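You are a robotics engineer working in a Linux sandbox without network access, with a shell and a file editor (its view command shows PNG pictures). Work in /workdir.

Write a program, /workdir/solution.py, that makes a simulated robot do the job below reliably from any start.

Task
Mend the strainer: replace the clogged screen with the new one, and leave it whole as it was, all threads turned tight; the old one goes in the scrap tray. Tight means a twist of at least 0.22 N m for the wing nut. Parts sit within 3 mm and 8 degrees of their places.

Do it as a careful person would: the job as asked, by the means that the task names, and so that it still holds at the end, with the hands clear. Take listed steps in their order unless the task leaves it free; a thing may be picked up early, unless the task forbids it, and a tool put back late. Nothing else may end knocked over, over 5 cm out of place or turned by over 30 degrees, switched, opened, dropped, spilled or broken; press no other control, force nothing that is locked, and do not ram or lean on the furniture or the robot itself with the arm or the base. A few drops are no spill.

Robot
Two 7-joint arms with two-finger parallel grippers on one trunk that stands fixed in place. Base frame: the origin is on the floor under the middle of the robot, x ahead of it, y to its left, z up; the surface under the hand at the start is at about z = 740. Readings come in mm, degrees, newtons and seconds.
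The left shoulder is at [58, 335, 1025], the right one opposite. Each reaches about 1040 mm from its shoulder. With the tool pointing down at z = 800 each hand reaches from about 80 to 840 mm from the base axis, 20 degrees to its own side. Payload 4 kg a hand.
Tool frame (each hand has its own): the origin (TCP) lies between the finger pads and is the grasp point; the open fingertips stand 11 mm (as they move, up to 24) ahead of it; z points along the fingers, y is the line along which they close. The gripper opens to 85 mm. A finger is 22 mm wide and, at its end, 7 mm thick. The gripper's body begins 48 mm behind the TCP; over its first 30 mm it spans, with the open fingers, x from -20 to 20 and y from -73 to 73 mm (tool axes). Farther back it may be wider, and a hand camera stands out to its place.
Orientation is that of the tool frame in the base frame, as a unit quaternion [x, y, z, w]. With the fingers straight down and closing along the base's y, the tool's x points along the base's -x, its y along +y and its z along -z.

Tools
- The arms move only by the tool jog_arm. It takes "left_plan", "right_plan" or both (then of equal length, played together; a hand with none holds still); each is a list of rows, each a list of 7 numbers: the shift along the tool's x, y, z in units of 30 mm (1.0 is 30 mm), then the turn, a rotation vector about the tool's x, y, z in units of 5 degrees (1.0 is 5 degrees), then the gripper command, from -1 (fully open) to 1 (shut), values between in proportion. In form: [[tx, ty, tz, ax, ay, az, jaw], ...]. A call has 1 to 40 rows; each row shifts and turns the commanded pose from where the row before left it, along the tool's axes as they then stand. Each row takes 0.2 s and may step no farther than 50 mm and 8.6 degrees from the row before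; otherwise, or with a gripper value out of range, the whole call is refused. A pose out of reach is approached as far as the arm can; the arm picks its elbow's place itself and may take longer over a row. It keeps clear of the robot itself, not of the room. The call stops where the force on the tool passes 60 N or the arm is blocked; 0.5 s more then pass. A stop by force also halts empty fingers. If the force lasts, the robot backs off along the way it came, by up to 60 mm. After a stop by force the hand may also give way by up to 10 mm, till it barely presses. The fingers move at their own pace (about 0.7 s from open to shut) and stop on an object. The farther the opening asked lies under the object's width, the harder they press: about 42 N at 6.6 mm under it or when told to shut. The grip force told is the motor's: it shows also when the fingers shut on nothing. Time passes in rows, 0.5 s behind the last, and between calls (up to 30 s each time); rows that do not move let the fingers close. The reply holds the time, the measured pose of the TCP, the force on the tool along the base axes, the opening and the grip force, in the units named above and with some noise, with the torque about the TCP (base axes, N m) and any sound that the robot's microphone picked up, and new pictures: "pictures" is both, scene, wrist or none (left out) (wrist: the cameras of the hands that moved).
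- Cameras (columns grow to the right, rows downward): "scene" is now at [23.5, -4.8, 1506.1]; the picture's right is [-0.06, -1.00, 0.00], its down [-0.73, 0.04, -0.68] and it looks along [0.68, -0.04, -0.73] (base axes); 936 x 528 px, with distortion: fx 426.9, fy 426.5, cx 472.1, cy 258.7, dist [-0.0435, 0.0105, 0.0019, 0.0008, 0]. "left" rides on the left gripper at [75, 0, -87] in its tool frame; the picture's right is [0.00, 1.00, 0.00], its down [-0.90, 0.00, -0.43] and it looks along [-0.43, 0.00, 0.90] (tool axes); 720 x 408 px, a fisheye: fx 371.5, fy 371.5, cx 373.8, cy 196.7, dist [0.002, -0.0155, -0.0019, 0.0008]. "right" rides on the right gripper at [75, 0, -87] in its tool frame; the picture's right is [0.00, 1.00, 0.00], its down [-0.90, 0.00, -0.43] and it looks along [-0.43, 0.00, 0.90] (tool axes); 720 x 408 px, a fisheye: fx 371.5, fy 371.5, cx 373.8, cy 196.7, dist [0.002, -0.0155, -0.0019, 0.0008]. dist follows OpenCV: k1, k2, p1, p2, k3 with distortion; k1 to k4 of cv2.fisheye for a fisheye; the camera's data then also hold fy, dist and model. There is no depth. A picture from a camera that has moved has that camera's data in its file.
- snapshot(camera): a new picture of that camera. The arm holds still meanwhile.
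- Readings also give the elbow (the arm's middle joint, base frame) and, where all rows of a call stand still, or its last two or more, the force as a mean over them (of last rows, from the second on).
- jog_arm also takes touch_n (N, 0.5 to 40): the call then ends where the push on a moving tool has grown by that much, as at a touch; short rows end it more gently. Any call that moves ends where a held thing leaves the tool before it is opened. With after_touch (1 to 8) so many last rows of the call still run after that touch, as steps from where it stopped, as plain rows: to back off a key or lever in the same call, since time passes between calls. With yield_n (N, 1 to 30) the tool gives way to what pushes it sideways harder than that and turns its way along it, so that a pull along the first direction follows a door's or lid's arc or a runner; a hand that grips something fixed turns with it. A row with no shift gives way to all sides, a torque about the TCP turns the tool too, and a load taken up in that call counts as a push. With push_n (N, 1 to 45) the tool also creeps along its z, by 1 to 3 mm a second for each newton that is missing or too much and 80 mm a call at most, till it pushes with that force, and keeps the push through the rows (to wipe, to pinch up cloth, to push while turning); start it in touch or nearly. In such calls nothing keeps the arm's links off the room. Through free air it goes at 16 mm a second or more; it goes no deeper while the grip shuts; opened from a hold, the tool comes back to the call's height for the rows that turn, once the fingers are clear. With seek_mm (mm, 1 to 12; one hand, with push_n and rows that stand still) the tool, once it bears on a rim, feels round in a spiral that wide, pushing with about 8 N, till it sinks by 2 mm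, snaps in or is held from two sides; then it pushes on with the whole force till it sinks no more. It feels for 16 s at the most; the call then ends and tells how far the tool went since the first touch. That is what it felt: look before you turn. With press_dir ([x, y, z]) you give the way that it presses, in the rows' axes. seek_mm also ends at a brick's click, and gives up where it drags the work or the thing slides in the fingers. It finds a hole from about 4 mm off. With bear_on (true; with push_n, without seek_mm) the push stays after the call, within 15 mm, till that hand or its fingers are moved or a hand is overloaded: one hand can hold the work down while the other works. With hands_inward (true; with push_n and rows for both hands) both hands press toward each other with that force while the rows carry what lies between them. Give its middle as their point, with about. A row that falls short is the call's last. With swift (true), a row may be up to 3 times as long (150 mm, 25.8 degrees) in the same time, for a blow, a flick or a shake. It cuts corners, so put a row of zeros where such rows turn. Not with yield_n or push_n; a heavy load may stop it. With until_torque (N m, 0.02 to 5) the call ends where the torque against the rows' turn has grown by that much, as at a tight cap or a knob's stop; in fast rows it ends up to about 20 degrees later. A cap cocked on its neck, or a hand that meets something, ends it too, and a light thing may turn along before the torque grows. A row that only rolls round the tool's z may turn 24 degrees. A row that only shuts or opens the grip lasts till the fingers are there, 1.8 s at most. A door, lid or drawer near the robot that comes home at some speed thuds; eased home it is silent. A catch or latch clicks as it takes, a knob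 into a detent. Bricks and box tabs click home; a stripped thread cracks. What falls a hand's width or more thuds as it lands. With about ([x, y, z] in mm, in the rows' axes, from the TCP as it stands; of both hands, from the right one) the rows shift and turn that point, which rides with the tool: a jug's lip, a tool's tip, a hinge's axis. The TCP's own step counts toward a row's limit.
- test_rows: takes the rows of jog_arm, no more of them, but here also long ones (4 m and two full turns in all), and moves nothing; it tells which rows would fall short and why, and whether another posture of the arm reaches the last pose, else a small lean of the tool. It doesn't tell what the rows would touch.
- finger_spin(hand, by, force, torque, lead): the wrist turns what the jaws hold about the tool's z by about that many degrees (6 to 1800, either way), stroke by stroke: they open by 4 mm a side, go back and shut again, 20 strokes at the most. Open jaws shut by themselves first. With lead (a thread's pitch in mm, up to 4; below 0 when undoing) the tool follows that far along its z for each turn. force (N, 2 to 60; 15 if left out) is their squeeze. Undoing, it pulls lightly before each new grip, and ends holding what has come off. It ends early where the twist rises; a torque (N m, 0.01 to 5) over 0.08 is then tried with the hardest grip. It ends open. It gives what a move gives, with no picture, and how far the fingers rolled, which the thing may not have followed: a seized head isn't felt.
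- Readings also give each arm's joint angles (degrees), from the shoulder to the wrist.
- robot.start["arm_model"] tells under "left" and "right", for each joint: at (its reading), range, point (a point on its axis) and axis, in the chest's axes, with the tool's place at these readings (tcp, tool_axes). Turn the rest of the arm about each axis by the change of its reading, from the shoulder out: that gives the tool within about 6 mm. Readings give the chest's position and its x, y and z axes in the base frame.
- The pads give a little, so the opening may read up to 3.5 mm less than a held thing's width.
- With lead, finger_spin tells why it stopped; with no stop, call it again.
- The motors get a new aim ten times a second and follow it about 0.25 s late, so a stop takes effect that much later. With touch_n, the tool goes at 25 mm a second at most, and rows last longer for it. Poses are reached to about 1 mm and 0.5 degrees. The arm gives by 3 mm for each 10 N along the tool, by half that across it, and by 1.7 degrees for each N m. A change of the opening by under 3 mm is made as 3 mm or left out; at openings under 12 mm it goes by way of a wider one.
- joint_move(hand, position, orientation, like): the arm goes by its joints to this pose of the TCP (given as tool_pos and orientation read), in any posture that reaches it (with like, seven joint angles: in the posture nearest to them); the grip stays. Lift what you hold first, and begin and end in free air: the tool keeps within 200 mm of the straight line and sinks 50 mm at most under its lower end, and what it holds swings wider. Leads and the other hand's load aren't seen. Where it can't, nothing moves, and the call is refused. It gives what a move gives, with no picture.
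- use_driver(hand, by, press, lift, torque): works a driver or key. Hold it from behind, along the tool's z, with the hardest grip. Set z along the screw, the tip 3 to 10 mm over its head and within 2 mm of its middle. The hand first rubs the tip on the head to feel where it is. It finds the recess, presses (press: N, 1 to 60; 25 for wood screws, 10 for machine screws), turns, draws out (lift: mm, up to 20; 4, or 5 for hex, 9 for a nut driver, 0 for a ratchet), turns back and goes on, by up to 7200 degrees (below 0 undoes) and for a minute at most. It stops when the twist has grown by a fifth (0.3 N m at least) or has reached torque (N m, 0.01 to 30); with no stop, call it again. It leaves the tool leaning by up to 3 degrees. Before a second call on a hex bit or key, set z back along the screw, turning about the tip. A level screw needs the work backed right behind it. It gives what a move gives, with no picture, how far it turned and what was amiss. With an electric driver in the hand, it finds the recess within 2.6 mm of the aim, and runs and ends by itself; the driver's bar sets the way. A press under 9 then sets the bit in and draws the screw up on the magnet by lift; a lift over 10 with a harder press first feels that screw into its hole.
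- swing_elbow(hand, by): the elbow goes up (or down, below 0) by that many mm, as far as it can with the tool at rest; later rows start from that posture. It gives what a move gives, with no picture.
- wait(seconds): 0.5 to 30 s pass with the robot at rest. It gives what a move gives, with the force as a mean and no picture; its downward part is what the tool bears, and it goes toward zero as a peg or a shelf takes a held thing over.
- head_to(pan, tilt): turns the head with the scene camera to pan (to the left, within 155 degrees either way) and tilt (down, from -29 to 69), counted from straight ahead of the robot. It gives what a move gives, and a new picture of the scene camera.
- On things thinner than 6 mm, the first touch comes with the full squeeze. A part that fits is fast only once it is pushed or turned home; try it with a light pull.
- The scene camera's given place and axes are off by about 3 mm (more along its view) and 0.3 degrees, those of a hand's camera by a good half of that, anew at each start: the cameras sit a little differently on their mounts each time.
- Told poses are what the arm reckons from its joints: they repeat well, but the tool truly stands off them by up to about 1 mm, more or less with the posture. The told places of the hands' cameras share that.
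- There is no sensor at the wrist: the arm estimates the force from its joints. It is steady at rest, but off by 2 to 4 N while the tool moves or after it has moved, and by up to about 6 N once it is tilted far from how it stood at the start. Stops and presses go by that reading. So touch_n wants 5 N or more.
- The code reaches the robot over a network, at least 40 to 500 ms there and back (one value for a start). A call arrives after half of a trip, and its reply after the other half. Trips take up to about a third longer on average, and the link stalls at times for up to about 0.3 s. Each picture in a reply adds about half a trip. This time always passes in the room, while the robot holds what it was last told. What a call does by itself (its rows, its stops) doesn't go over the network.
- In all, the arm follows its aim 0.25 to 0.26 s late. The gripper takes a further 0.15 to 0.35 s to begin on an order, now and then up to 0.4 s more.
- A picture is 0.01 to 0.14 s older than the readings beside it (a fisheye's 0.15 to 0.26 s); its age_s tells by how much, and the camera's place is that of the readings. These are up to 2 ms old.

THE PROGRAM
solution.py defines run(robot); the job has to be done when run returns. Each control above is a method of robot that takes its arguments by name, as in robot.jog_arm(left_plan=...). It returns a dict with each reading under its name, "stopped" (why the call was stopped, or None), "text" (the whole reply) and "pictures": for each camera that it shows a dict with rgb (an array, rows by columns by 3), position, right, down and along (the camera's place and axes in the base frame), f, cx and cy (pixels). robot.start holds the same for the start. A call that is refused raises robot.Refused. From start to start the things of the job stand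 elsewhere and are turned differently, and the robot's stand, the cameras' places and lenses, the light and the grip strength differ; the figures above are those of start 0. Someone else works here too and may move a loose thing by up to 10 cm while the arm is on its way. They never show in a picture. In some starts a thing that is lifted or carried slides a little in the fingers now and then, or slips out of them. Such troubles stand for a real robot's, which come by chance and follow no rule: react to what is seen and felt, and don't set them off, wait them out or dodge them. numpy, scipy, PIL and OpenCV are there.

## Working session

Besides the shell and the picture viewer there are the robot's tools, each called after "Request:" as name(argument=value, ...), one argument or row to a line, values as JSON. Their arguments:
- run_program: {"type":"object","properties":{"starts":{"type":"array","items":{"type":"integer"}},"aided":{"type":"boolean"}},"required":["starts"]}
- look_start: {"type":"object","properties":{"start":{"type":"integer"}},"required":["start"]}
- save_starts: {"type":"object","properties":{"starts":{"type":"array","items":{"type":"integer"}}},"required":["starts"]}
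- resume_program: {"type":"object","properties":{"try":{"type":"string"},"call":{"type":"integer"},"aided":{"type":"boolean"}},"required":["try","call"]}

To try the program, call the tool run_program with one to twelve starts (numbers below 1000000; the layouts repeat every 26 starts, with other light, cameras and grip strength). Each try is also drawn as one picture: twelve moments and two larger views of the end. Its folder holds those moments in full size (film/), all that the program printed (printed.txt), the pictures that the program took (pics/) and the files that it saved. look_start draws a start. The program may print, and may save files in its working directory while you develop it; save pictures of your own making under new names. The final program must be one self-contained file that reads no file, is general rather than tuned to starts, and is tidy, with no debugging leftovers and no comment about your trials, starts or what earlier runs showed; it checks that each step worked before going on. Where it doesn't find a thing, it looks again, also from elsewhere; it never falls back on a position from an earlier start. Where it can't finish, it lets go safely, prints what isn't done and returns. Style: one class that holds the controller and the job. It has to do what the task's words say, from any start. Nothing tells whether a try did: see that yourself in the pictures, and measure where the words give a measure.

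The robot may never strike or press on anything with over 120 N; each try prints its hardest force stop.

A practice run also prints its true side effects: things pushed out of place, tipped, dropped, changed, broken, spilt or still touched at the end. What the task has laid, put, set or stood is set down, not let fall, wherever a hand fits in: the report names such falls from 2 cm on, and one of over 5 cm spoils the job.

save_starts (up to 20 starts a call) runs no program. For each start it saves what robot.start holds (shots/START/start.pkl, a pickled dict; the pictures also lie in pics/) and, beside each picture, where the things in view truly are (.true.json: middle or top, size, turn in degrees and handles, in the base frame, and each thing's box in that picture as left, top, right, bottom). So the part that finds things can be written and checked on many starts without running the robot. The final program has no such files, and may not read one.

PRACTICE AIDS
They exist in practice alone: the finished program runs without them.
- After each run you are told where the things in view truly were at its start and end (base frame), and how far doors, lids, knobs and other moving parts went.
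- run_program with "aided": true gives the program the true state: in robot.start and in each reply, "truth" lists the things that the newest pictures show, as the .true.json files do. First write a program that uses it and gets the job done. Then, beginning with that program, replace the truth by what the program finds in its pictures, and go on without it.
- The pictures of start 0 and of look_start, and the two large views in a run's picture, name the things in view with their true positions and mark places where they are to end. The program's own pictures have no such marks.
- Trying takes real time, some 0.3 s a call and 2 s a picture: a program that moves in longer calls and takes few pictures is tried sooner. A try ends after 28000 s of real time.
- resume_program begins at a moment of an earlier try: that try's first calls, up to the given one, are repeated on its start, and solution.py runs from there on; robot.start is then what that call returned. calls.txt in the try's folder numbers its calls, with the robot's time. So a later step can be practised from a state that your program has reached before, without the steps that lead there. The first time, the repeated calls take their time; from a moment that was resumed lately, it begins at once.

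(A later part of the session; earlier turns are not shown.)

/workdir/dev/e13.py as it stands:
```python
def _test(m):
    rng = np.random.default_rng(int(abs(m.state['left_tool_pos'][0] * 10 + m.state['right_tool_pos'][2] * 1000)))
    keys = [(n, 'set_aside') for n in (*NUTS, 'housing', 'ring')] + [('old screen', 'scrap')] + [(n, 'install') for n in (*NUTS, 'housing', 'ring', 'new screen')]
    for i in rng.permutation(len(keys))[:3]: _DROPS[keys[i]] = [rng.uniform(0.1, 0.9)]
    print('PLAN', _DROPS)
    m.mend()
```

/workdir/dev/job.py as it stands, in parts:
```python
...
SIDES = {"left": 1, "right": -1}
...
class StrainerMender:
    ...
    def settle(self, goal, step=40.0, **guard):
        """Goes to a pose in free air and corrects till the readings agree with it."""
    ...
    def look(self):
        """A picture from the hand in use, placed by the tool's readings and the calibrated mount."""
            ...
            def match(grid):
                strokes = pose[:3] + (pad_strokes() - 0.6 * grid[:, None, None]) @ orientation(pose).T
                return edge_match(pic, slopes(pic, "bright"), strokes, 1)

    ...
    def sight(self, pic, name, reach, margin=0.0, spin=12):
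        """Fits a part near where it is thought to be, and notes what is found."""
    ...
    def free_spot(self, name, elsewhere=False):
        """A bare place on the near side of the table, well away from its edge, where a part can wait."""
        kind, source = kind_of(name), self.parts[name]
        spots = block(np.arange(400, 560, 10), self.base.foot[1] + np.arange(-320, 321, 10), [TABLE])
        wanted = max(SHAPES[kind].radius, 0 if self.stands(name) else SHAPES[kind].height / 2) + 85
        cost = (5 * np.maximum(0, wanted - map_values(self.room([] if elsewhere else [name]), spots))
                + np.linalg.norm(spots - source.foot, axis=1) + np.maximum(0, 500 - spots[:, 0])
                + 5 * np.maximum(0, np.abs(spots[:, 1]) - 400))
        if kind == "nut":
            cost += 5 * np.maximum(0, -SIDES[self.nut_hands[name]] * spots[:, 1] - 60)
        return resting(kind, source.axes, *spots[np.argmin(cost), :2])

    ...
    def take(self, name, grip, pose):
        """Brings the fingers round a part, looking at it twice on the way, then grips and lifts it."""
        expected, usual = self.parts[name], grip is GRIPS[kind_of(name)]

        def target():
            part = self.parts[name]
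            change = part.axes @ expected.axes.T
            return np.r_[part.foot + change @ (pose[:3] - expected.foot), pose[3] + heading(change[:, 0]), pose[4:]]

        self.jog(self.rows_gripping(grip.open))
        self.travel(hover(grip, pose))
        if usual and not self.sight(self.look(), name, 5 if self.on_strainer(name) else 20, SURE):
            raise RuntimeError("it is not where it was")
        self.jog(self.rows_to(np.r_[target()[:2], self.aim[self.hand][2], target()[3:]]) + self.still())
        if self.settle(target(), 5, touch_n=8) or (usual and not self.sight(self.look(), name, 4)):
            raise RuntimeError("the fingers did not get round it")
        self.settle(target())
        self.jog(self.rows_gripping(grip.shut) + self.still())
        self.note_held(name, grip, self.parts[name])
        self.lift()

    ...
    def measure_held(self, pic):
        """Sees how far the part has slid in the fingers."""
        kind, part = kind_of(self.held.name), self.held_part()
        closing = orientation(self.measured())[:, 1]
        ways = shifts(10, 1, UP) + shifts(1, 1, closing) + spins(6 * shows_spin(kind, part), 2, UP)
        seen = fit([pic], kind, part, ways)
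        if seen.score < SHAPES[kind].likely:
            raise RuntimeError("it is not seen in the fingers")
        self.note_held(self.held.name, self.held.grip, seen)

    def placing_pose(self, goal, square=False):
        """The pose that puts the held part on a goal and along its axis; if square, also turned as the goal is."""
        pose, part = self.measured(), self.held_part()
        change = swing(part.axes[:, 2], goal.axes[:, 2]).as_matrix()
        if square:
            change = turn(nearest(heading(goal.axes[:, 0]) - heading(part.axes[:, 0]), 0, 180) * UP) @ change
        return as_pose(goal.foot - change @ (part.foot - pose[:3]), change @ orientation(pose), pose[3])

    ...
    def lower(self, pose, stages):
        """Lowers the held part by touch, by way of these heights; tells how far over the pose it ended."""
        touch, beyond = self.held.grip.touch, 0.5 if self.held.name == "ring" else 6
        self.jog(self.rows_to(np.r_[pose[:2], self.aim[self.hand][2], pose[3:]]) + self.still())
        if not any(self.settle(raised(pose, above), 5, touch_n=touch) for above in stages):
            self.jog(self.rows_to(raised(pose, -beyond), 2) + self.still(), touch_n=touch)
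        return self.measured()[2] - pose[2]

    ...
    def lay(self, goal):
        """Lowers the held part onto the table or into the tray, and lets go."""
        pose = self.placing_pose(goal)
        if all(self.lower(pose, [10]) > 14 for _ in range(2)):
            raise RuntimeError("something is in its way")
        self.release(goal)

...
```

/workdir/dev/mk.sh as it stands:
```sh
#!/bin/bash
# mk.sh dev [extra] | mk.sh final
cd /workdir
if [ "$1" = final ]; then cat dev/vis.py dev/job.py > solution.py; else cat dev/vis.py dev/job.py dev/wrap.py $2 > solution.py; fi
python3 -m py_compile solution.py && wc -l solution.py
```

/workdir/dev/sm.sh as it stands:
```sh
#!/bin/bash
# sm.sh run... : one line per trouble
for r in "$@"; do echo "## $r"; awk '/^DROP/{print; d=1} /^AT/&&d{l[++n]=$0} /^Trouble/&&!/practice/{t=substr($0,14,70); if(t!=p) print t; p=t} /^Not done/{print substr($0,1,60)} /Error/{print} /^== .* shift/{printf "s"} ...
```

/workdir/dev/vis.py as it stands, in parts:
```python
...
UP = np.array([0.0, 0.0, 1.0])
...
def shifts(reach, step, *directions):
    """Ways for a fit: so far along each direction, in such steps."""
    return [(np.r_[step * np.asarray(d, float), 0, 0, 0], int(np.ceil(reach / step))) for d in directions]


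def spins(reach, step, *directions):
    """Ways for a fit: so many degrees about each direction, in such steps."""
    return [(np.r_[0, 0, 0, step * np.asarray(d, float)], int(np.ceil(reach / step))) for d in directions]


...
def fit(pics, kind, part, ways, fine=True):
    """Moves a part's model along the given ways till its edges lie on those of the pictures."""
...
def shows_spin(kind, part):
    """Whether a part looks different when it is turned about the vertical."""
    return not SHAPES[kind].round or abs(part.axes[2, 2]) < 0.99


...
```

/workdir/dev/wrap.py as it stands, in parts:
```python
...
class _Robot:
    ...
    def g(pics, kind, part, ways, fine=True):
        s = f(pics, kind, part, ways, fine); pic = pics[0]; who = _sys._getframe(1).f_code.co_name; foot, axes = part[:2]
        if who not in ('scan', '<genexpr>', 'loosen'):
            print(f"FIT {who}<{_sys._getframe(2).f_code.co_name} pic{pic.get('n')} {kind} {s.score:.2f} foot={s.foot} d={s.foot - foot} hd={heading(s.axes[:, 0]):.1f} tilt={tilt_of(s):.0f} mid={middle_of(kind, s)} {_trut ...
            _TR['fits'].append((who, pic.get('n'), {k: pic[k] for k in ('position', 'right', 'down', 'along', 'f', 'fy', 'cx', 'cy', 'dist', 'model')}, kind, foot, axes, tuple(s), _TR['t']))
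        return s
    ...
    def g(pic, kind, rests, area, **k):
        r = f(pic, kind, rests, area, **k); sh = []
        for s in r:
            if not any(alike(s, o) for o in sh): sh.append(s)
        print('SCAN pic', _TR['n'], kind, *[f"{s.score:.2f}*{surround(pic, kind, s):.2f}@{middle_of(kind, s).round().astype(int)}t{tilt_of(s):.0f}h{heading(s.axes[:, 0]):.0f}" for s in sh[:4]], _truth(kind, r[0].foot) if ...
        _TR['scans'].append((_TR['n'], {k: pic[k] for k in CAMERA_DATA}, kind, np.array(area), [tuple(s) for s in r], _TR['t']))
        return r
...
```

```bash
cd /workdir; python3 - <<'E'
def rep(a,b):
    global s
    assert s.count(a)==1,(a,s.count(a))
    s=s.replace(a,b)
s=open('dev/job.py').read()
rep('''        """Sees how far the part has slid in the fingers."""
''','''        """Sees how the part sits in the fingers. If it has slid far or sideways, that has to fit clearly better."""
''')
rep('''        ways = shifts(10, 1, UP) + shifts(1, 1, closing) + spins(6 * shows_spin(kind, part), 2, UP)
        seen = fit([pic], kind, part, ways)
''','''        ways = shifts(1, 1, closing) + spins(6 * shows_spin(kind, part), 2, UP)
        seen = fit([pic], kind, part, shifts(10, 1, UP) + ways)
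        slid = fit([pic], kind, part._replace(foot=part.foot - 10 * UP),
                   shifts(7.5, 1.5, np.cross(UP, closing)) + shifts(16, 2, UP) + ways)
        if slid.score > seen.score + 0.1:
            seen = slid
''')
rep('''        pose = self.placing_pose(goal)
        if all(self.lower(pose, [10]) > 14 for _ in range(2)):
            raise RuntimeError("something is in its way")
''','''        if self.lower(self.placing_pose(goal), [10]) > 14:
            with contextlib.suppress(RuntimeError):
                self.measure_held(self.look())
            if self.lower(self.placing_pose(goal), [10]) > 14:
                raise RuntimeError("something is in its way")
''')
rep('''        if self.settle(target(), 5, touch_n=8) or (usual and not self.sight(self.look(), name, 4)):
            raise RuntimeError("the fingers did not get round it")
''','''        if self.settle(target(), 5, touch_n=8):
            raise RuntimeError("the fingers did not get round it")
        if usual and not self.sight(self.look(), name, 4):
            raise RuntimeError("it is not seen between the fingers")
''')
rep('''        if kind == "nut":
            cost += 5 * np.maximum(0, -SIDES[self.nut_hands[name]] * spots[:, 1] - 60)
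''','''        if hand := self.hand if self.held else self.nut_hands.get(name):
            cost += 5 * np.maximum(0, -SIDES[hand] * spots[:, 1] - 60)
''')
rep('''        if hand := self.hand if self.held else self.nut_hands.get(name):
''','''        hand = self.hand if self.held else self.nut_hands.get(name)
        if hand:
''')
open('dev/job.py','w').write(s)
E
dev/mk.sh dev dev/e13.py
```

```text
1549 solution.py
```

Request:
run_program(
  starts=[161,162,163,164,165,166,167,168,169,170,171,172],
  aided=true,
)

```text
start 161: the program ran to its end; ended at 1567 s after 675 calls; force stops 0; side effects: none; picture: runs/037_start161/film.png
truly, at the start (base frame, mm): new screen middle [684.0, 169.0, 783.0], turned 168.0 degrees; strainer housing middle [630.0, 40.0, 847.0], turned -90.0 degrees; wing nut middle [630.0, 102.0, 914.0], turned -90.0 degrees; wing nut middle [630.0, -22.0, 914.0], turned -90.0 degrees; scrap tray top [680.0, -220.0, 744.0], turned -90.0 degrees; scrap tray middle [680.0, -220.0, 757.0], turned -90.0 degrees
truly, at the end (base frame, mm): strainer housing middle [631.0, 39.0, 847.0], turned -90.0 degrees; wing nut middle [630.0, 102.0, 914.0], turned 60.0 degrees; wing nut middle [630.0, -22.0, 914.0], turned -120.0 degrees; clogged screen middle [680.0, -222.0, 787.0], turned -90.0 degrees; scrap tray top [680.0, -220.0, 744.0], turned -90.0 degrees
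Trouble with the right nut: stopped in row 8 (right hand): the held thing left the tool; t
Trouble with the right nut: stopped in row 5 (right hand): the held thing left the tool; t

start 162: the program ran to its end; ended at 2650 s after 685 calls; force stops 0; side effects: strainer housing on the floor; picture: runs/037_start162/film.png
truly, at the start (base frame, mm): new screen middle [782.0, 306.0, 783.0], turned -125.0 degrees; strainer housing middle [680.0, 90.0, 847.0], turned -90.0 degrees; wing nut middle [680.0, 152.0, 914.0], turned -90.0 degrees; wing nut middle [680.0, 28.0, 914.0], turned -90.0 degrees; scrap tray top [730.0, -170.0, 744.0], turned -90.0 degrees; scrap tray middle [730.0, -170.0, 757.0], turned -90.0 degrees
truly, at the end (base frame, mm): new screen middle [680.0, 90.0, 835.0], turned -155.0 degrees; screen gasket middle [681.0, 90.0, 871.0], turned -140.0 degrees; wing nut middle [551.0, 219.0, 752.0], turned -90.0 degrees; wing nut middle [550.0, -40.0, 752.0], turned -90.0 degrees; clogged screen middle [730.0, -170.0, 787.0], turned -87.0 degrees; scrap tray top [730.0, -170.0, 744.0], turned -90.0 degrees
Trouble with the ring: the fingers did not get behind it.
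Trouble with the housing: it was not found.
Trouble with the housing: it was not found.
Trouble with the housing: it was not found.

start 163: the program ran to its end; ended at 1574 s after 516 calls; force stops 0; side effects: strainer old was dropped, not set down; picture: runs/037_start163/film.png
truly, at the start (base frame, mm): new screen middle [677.0, 262.0, 783.0], turned 170.0 degrees; strainer housing middle [630.0, 90.0, 847.0], turned -90.0 degrees; wing nut middle [630.0, 152.0, 914.0], turned -90.0 degrees; wing nut middle [630.0, 28.0, 914.0], turned -90.0 degrees; scrap tray top [680.0, -170.0, 744.0], turned -90.0 degrees
truly, at the end (base frame, mm): new screen middle [677.0, 262.0, 783.0], turned 170.0 degrees; screen gasket middle [401.0, -29.0, 744.0], turned 54.0 degrees; strainer housing middle [421.0, 106.0, 795.0], turned -170.0 degrees; wing nut middle [531.0, 250.0, 752.0], turned -90.0 degrees; wing nut middle [512.0, -50.0, 752.0], turned -90.0 degrees; clogged screen middle [675.0, -184.0, 763.0], turned 54.0 degrees; scrap tray top [680.0, -171.0, 744.0], turned -90.0 degrees
Trouble with the old screen: it was not found.
Trouble with the old screen: it was not found.
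Trouble with the old screen: it was not found.
Not done: scrap the old screen, fit the new screen, fit the ring, fit the housing, screw o

start 164: the program ran to its end; ended at 2133 s after 621 calls; force stops 0; side effects: none; picture: runs/037_start164/film.png
truly, at the start (base frame, mm): new screen middle [647.0, 239.0, 783.0], turned -1.0 degrees; strainer housing middle [630.0, -10.0, 847.0], turned -90.0 degrees; wing nut middle [630.0, 52.0, 914.0], turned -90.0 degrees; wing nut middle [630.0, -72.0, 914.0], turned -90.0 degrees; scrap tray top [680.0, -270.0, 744.0], turned -90.0 degrees
truly, at the end (base frame, mm): new screen middle [647.0, 239.0, 783.0], turned -1.0 degrees; screen gasket middle [581.0, 52.0, 750.0], turned -26.0 degrees; strainer housing middle [436.0, -6.0, 795.0], turned -147.0 degrees; wing nut middle [530.0, 150.0, 752.0], turned -91.0 degrees; wing nut middle [519.0, -161.0, 752.0], turned -91.0 degrees; clogged screen middle [639.0, -12.0, 839.0], turned -87.0 degrees; scrap tray top [680.0, -270.0, 744.0], turned -90.0 degrees
Trouble with the old screen: it is not where it was.
Trouble with the old screen: it was not found.
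Trouble with the old screen: it was not found.
Trouble with the old screen: it was not found.

start 165: the program ran to its end; ended at 1350 s after 642 calls; force stops 0; side effects: none; picture: runs/037_start165/film.png
truly, at the start (base frame, mm): new screen middle [681.0, 245.0, 783.0], turned 111.0 degrees; strainer housing middle [630.0, 90.0, 847.0], turned -90.0 degrees; wing nut middle [630.0, 152.0, 914.0], turned -90.0 degrees; wing nut middle [630.0, 28.0, 914.0], turned -90.0 degrees; scrap tray top [630.0, -56.0, 744.0], turned -5.0 degrees; scrap tray middle [630.0, -56.0, 757.0], turned -5.0 degrees
truly, at the end (base frame, mm): strainer housing middle [631.0, 90.0, 847.0], turned -90.0 degrees; wing nut middle [630.0, 152.0, 914.0], turned -119.0 degrees; wing nut middle [630.0, 28.0, 914.0], turned -118.0 degrees; clogged screen middle [631.0, -56.0, 787.0], turned -26.0 degrees; scrap tray top [630.0, -56.0, 744.0], turned -5.0 degrees
Trouble with the ring: it is not where it was.

start 166: the program ran to its end; ended at 1341 s after 460 calls; force stops 0; side effects: none; picture: runs/037_start166/film.png
truly, at the start (base frame, mm): new screen middle [783.0, 138.0, 783.0], turned -24.0 degrees; strainer housing middle [630.0, -10.0, 847.0], turned -90.0 degrees; wing nut middle [630.0, 52.0, 914.0], turned -90.0 degrees; wing nut middle [630.0, -72.0, 914.0], turned -90.0 degrees; scrap tray top [680.0, -270.0, 744.0], turned -90.0 degrees
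truly, at the end (base frame, mm): new screen middle [783.0, 138.0, 783.0], turned -24.0 degrees; screen gasket middle [654.0, -7.0, 873.0], turned -101.0 degrees; strainer housing middle [411.0, 20.0, 795.0], turned 176.0 degrees; wing nut middle [530.0, 149.0, 752.0], turned -90.0 degrees; wing nut middle [537.0, -145.0, 752.0], turned -65.0 degrees; clogged screen middle [643.0, -9.0, 839.0], turned -92.0 degrees; scrap tray top [680.0, -270.0, 744.0], turned -90.0 degrees
Trouble with the ring: it is not where it was.
Trouble with the ring: it was not found.
Trouble with the ring: it was not found.
Trouble with the ring: it was not found.

start 167: the program ran to its end; ended at 1442 s after 689 calls; force stops 0; side effects: none; picture: runs/037_start167/film.png
truly, at the start (base frame, mm): new screen middle [525.0, -148.0, 783.0], turned -31.0 degrees; strainer housing middle [630.0, -60.0, 847.0], turned -90.0 degrees; wing nut middle [630.0, 2.0, 914.0], turned -90.0 degrees; wing nut middle [630.0, -122.0, 914.0], turned -90.0 degrees; scrap tray top [680.0, -320.0, 744.0], turned -90.0 degrees
truly, at the end (base frame, mm): strainer housing middle [630.0, -61.0, 847.0], turned -90.0 degrees; wing nut middle [630.0, 2.0, 914.0], turned 61.0 degrees; wing nut middle [630.0, -122.0, 914.0], turned -116.0 degrees; clogged screen middle [681.0, -321.0, 787.0], turned 145.0 degrees; scrap tray top [680.0, -320.0, 744.0], turned -90.0 degrees

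start 168: the program ran to its end; ended at 2031 s after 672 calls; force stops 0; side effects: none; picture: runs/037_start168/film.png
truly, at the start (base frame, mm): new screen middle [481.0, 13.0, 783.0], turned 147.0 degrees; strainer housing middle [630.0, -10.0, 847.0], turned -90.0 degrees; wing nut middle [630.0, 52.0, 914.0], turned -90.0 degrees; wing nut middle [630.0, -72.0, 914.0], turned -90.0 degrees; scrap tray top [680.0, -270.0, 744.0], turned -90.0 degrees
truly, at the end (base frame, mm): strainer housing middle [630.0, -11.0, 847.0], turned -90.0 degrees; wing nut middle [630.0, 52.0, 914.0], turned 72.0 degrees; wing nut middle [617.0, -91.0, 749.0], turned -83.0 degrees; clogged screen middle [680.0, -271.0, 787.0], turned -90.0 degrees; scrap tray top [680.0, -270.0, 744.0], turned -90.0 degrees
Trouble with the right nut: the fingers cannot get at it.
Trouble with the right nut: the fingers cannot get at it.
Trouble with the right nut: the fingers cannot get at it.
Trouble with the right nut: the fingers cannot get at it.

start 169: the program ran to its end; ended at 2008 s after 728 calls; force stops 0; side effects: none; picture: runs/037_start169/film.png
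truly, at the start (base frame, mm): new screen middle [606.0, 296.0, 783.0], turned -80.0 degrees; strainer housing middle [680.0, 40.0, 847.0], turned -90.0 degrees; wing nut middle [680.0, 102.0, 914.0], turned -90.0 degrees; wing nut middle [680.0, -22.0, 914.0], turned -90.0 degrees; scrap tray top [730.0, -220.0, 744.0], turned -90.0 degrees
truly, at the end (base frame, mm): strainer housing middle [681.0, 40.0, 847.0], turned -90.0 degrees; wing nut middle [680.0, 102.0, 914.0], turned 61.0 degrees; wing nut middle [680.0, -22.0, 914.0], turned -113.0 degrees; clogged screen middle [731.0, -220.0, 787.0], turned -92.0 degrees; scrap tray top [730.0, -220.0, 744.0], turned -90.0 degrees

start 170: the program ran to its end; ended at 1831 s after 736 calls; force stops 0; side effects: none; picture: runs/037_start170/film.png
truly, at the start (base frame, mm): new screen middle [624.0, 170.0, 783.0], turned 126.0 degrees; strainer housing middle [630.0, 40.0, 847.0], turned -90.0 degrees; wing nut middle [630.0, 102.0, 914.0], turned -90.0 degrees; wing nut middle [630.0, -22.0, 914.0], turned -90.0 degrees; scrap tray top [680.0, -220.0, 744.0], turned -90.0 degrees
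truly, at the end (base frame, mm): strainer housing middle [630.0, 39.0, 847.0], turned 90.0 degrees; wing nut middle [630.0, 102.0, 914.0], turned 61.0 degrees; wing nut middle [630.0, -22.0, 914.0], turned -119.0 degrees; clogged screen middle [681.0, -221.0, 787.0], turned 153.0 degrees; scrap tray top [680.0, -220.0, 744.0], turned -90.0 degrees
Trouble with the ring: it is not where it was.
Trouble with the old screen: it is not where it was.

start 171: the program ran to its end; ended at 1473 s after 668 calls; force stops 0; side effects: none; picture: runs/037_start171/film.png
truly, at the start (base frame, mm): new screen middle [533.0, 192.0, 783.0], turned -153.0 degrees; strainer housing middle [630.0, 90.0, 847.0], turned -90.0 degrees; wing nut middle [630.0, 152.0, 914.0], turned -90.0 degrees; wing nut middle [630.0, 28.0, 914.0], turned -90.0 degrees; scrap tray top [680.0, -170.0, 744.0], turned -90.0 degrees
truly, at the end (base frame, mm): strainer housing middle [630.0, 89.0, 847.0], turned -90.0 degrees; wing nut middle [630.0, 152.0, 914.0], turned -119.0 degrees; wing nut middle [630.0, 28.0, 914.0], turned 61.0 degrees; clogged screen middle [680.0, -171.0, 787.0], turned -90.0 degrees; scrap tray top [680.0, -170.0, 744.0], turned -90.0 degrees

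start 172: the program ran to its end; ended at 1334 s after 606 calls; force stops 0; side effects: none; picture: runs/037_start172/film.png
truly, at the start (base frame, mm): new screen middle [462.0, 90.0, 783.0], turned -63.0 degrees; strainer housing middle [630.0, -10.0, 847.0], turned -90.0 degrees; wing nut middle [630.0, 52.0, 914.0], turned -90.0 degrees; wing nut middle [630.0, -72.0, 914.0], turned -90.0 degrees; scrap tray top [680.0, -270.0, 744.0], turned -90.0 degrees
truly, at the end (base frame, mm): strainer housing middle [630.0, -11.0, 847.0], turned -90.0 degrees; wing nut middle [630.0, 52.0, 914.0], turned -120.0 degrees; wing nut middle [630.0, -72.0, 914.0], turned -135.0 degrees; clogged screen middle [679.0, -272.0, 787.0], turned -90.0 degrees; scrap tray top [680.0, -270.0, 744.0], turned -90.0 degrees
```

```bash
cd /workdir; dev/sm.sh runs/037_*
```

```text
## runs/037_start161
DROP housing, set_aside 8 13;DROP ring, install 3 25;DROP right nut, install 8 15;ssthe right nut: stopped in row 8 right hand: the held thing left the ;sthe right nut: stopped in row 5 right hand: the held thing left the ;

## runs/037_start162
DROP housing, set_aside 10 15;sDROP ring, set_aside 3 12;sPthe ring: the fingers did not get behind it.;sDROP housing, install 3 16;the housing: it was not found.;Not done: fit the housing, screw on the left nut, screw on t;

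## runs/037_start163
DROP housing, set_aside 8 14;sDROP ring, set_aside 10 22;ssDROP old screen, scrap 19 25;the old screen: it was not found.;Not done: scrap the old screen, fit the new screen, fit the ;

## runs/037_start164
DROP housing, set_aside 4 14;sDROP ring, set_aside 5 23;sPsPsPsPsPsPthe old screen: it is not where it was.;the old screen: it was not found.;Not done: scrap the old screen, fit the new screen, fit the ;

## runs/037_start165
DROP housing, set_aside 21 25;DROP old screen, scrap 4 23;sthe ring: it is not where it was.;DROP left nut, install 4 15;

## runs/037_start166
DROP right nut, set_aside 20 30;DROP housing, set_aside 2 13;sthe ring: it is not where it was.;the ring: it was not found.;Not done: set aside the ring, scrap the old screen, fit the ;

## runs/037_start167
DROP left nut, set_aside 19 28;DROP old screen, scrap 10 25;sssDROP right nut, install 5 17;

## runs/037_start168
DROP housing, set_aside 14 24;ssssDROP housing, install 17 24;DROP right nut, install 11 15;sPthe right nut: the fingers cannot get at it.;sPsPsPsPsPsPsPsPNot done: screw on the right nut, retighten the left nut, re;

## runs/037_start169
DROP housing, set_aside 10 16;sDROP left nut, install 7 15;sDROP right nut, install 4 15;sPss

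## runs/037_start170
DROP housing, set_aside 4 14;ssthe ring: it is not where it was.;the old screen: it is not where it was.;sssDROP left nut, install 11 16;s

## runs/037_start171
DROP right nut, set_aside 5 30;DROP new screen, install 4 12;sDROP housing, install 7 15;s

## runs/037_start172
DROP left nut, set_aside 23 30;sDROP housing, set_aside 11 22;DROP housing, install 2 10;
```

```bash
cd /workdir; python3 - <<'E'
import glob,re,numpy as np
for f in sorted(glob.glob('runs/*/log.txt')):
    L=open(f).read().split('\n'); cur=''; g=None; t0=0; prev=None
    for i,l in enumerate(L):
        if l.startswith('== ') and ' persist ' in l: cur=' '.join(l.split()[3:])
        m=re.match(r'\s+#(\d+) ([\d.]+) (\S+) [lr](\d+) \[([^\]]*)\]',l)
        if not m: continue
        p=np.array(m[5].split(),float); t=float(m[2])
        if m[3].startswith('lift<') and 'left the' not in l and (prev is not None): g=prev; t0=tp
        if 'left the tool' in l or 'the held thing' in l:
            if m[3].startswith('lift<'): g=prev; t0=tp
            nxt=next((x for x in L[i:i+80] if x.startswith('AT') and any(w in x for w in {'nut':['nut'],'housing':['housing'],'ring':['gasket'],'screen':['screen [']}[cur.split()[-1]] )),'') if cur else ''
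            if g is not None: print(f.split('/')[1].replace('start',''),cur,m[3][:14],'dt %.1f'%(t-t0),'dxy %.0f dz %.0f'%(np.hypot(*(p-g)[:2]),p[2]-g[2]),p[:3].round().astype(int),'->',re.sub(r'\.0|AT #\d+ |yaw \S+ ','',nxt)[-28:])
        prev=p; tp=t
E
```

```text
021_104 set_aside left nut travel<bring dt 5.0 dxy 72 dz 16 [613 129 956] -> nut [717, 360, 748] tilt 118
021_105 set_aside right nut travel<bring dt 7.2 dxy 151 dz 9 [480 -93 948] ->  nut [349, 58, 748] tilt 118
021_107 set_aside housing travel<bring dt 11.0 dxy 291 dz 73 [530 290 962] -> sing [609, 285, 766] tilt 89
025_112 set_aside housing travel<bring dt 7.4 dxy 200 dz 94 [430 -11 983] -> sing [354, -79, 766] tilt 89
025_112 install housing travel<bring dt 3.0 dxy 0 dz 122 [428 -13 895] -> sing [472, -10, 766] tilt 89
025_112 install housing settle<<genexp dt 7.4 dxy 3 dz 91 [424 -11 864] -> using [525, -5, 766] tilt 89
025_112 install housing travel<bring dt 3.2 dxy 2 dz 144 [425  -1 918] -> 
026_116 <lambda> new screen travel<bring dt 3.7 dxy 0 dz 109 [481  12 912] -> creen [428, 53, 760] tilt 90
026_118 set_aside left nut take<g dt 188.2 dxy 61 dz -4 [505 114 766] ->  nut [525, 125, 749] tilt 90
026_118 set_aside left nut take<g dt 236.8 dxy 52 dz -4 [524 112 766] -> 
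026_119 set_aside right nut travel<bring dt 3.2 dxy 0 dz 129 [572 -72 895] -> g nut [558, -61, 752] tilt 0
026_120 set_aside right nut take<g dt 49.2 dxy 159 dz -172 [ 501 -165  767] -> nut [514, -146, 749] tilt 90
026_121 set_aside right nut travel<bring dt 4.4 dxy 76 dz 17 [571 -70 957] -> g nut [702, -44, 752] tilt 0
028_124 set_aside right nut take<g dt 51.6 dxy 93 dz -172 [540  54 767] -> ng nut [545, 32, 752] tilt 0
028_124 fasten right nut lift<take dt 1.6 dxy 0 dz 16 [474  54 783] -> g nut [478, 61, 749] tilt 90
029_132 set_aside right nut travel<bring dt 6.0 dxy 95 dz 19 [ 556 -132  958] ->  nut [561, -97, 749] tilt 90
029_132 set_aside right nut travel<bring dt 3.3 dxy 1 dz 96 [496 -68 861] -> nut [502, -43, 748] tilt 118
029_132 set_aside right nut travel<bring dt 3.9 dxy 1 dz 126 [ 465 -101  892] -> nut [255, -81, 748] tilt 118
029_132 install housing lift<take dt 4.0 dxy 1 dz 78 [441 310 917] -> sing [344, 299, 766] tilt 89
029_132 install housing travel<bring dt 5.3 dxy 95 dz 145 [443 310 918] -> sing [486, 403, 766] tilt 89
029_132 install housing travel<bring dt 3.5 dxy 1 dz 124 [439 298 898] -> ing [432, 284, 795] tilt 180
029_132 install housing travel<bring dt 8.3 dxy 13 dz 114 [446 301 920] -> sing [513, 208, 766] tilt 89
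029_138 install ring lift<take dt 1.5 dxy 4 dz 5 [546  -9 775] -> gasket [543, -4, 744] tilt 0
036_152 set_aside left nut settle<<genexp dt 11.0 dxy 140 dz -90 [530 149 848] -> g nut [530, 151, 752] tilt 0
036_156 install housing settle<<genexp dt 17.8 dxy 342 dz 70 [430  28 908] -> using [366, 48, 766] tilt 89
036_156 fasten right nut travel<bring dt 3.3 dxy 0 dz 154 [ 550 -102  920] ->  nut [574, -86, 749] tilt 90
037_161 fasten right nut travel<bring dt 3.5 dxy 2 dz 127 [ 506 -105  893] ->  nut [437, 50, 748] tilt 118
037_161 fasten right nut travel<bring dt 2.9 dxy 0 dz 117 [470  34 883] -> g nut [629, -22, 944] tilt 0
```

```bash
cd /workdir; ls; ls dev | head -80; cat dev/mk.sh; wc -l dev/vis.py dev/job.py
```

```text
__pycache__
dev
pics
runs
shots
solution.py
start0
v
base.py
dv.py
e1.py
e10.py
e11.py
e12.py
e13.py
e14.py
e15.py
e2.py
e3.py
e4.py
e5.py
e6.py
e7.py
e8.py
e9.py
final_034.py
job.py
job_v1.py
job_v2.py
job_v3.py
lg.sh
mk.sh
mkres.py
mont.py
sh.sh
sm.sh
t_c.py
t_cal.py
t_cal2.py
t_cal3.py
t_f.py
t_h.py
t_l.py
t_m.py
t_n0.py
t_n1.py
t_o.py
t_p.py
t_q.py
t_r.py
t_s.py
t_s2.py
vis.py
vis_v1.py
vis_v2.py
vis_v3.py
wrap.py
x.py
#!/bin/bash
# mk.sh dev [extra] | mk.sh final
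cd /workdir
if [ "$1" = final ]; then cat dev/vis.py dev/job.py > solution.py; else cat dev/vis.py dev/job.py dev/wrap.py $2 > solution.py; fi
python3 -m py_compile solution.py && wc -l solution.py
  343 dev/vis.py
 1089 dev/job.py
 1432 total
```

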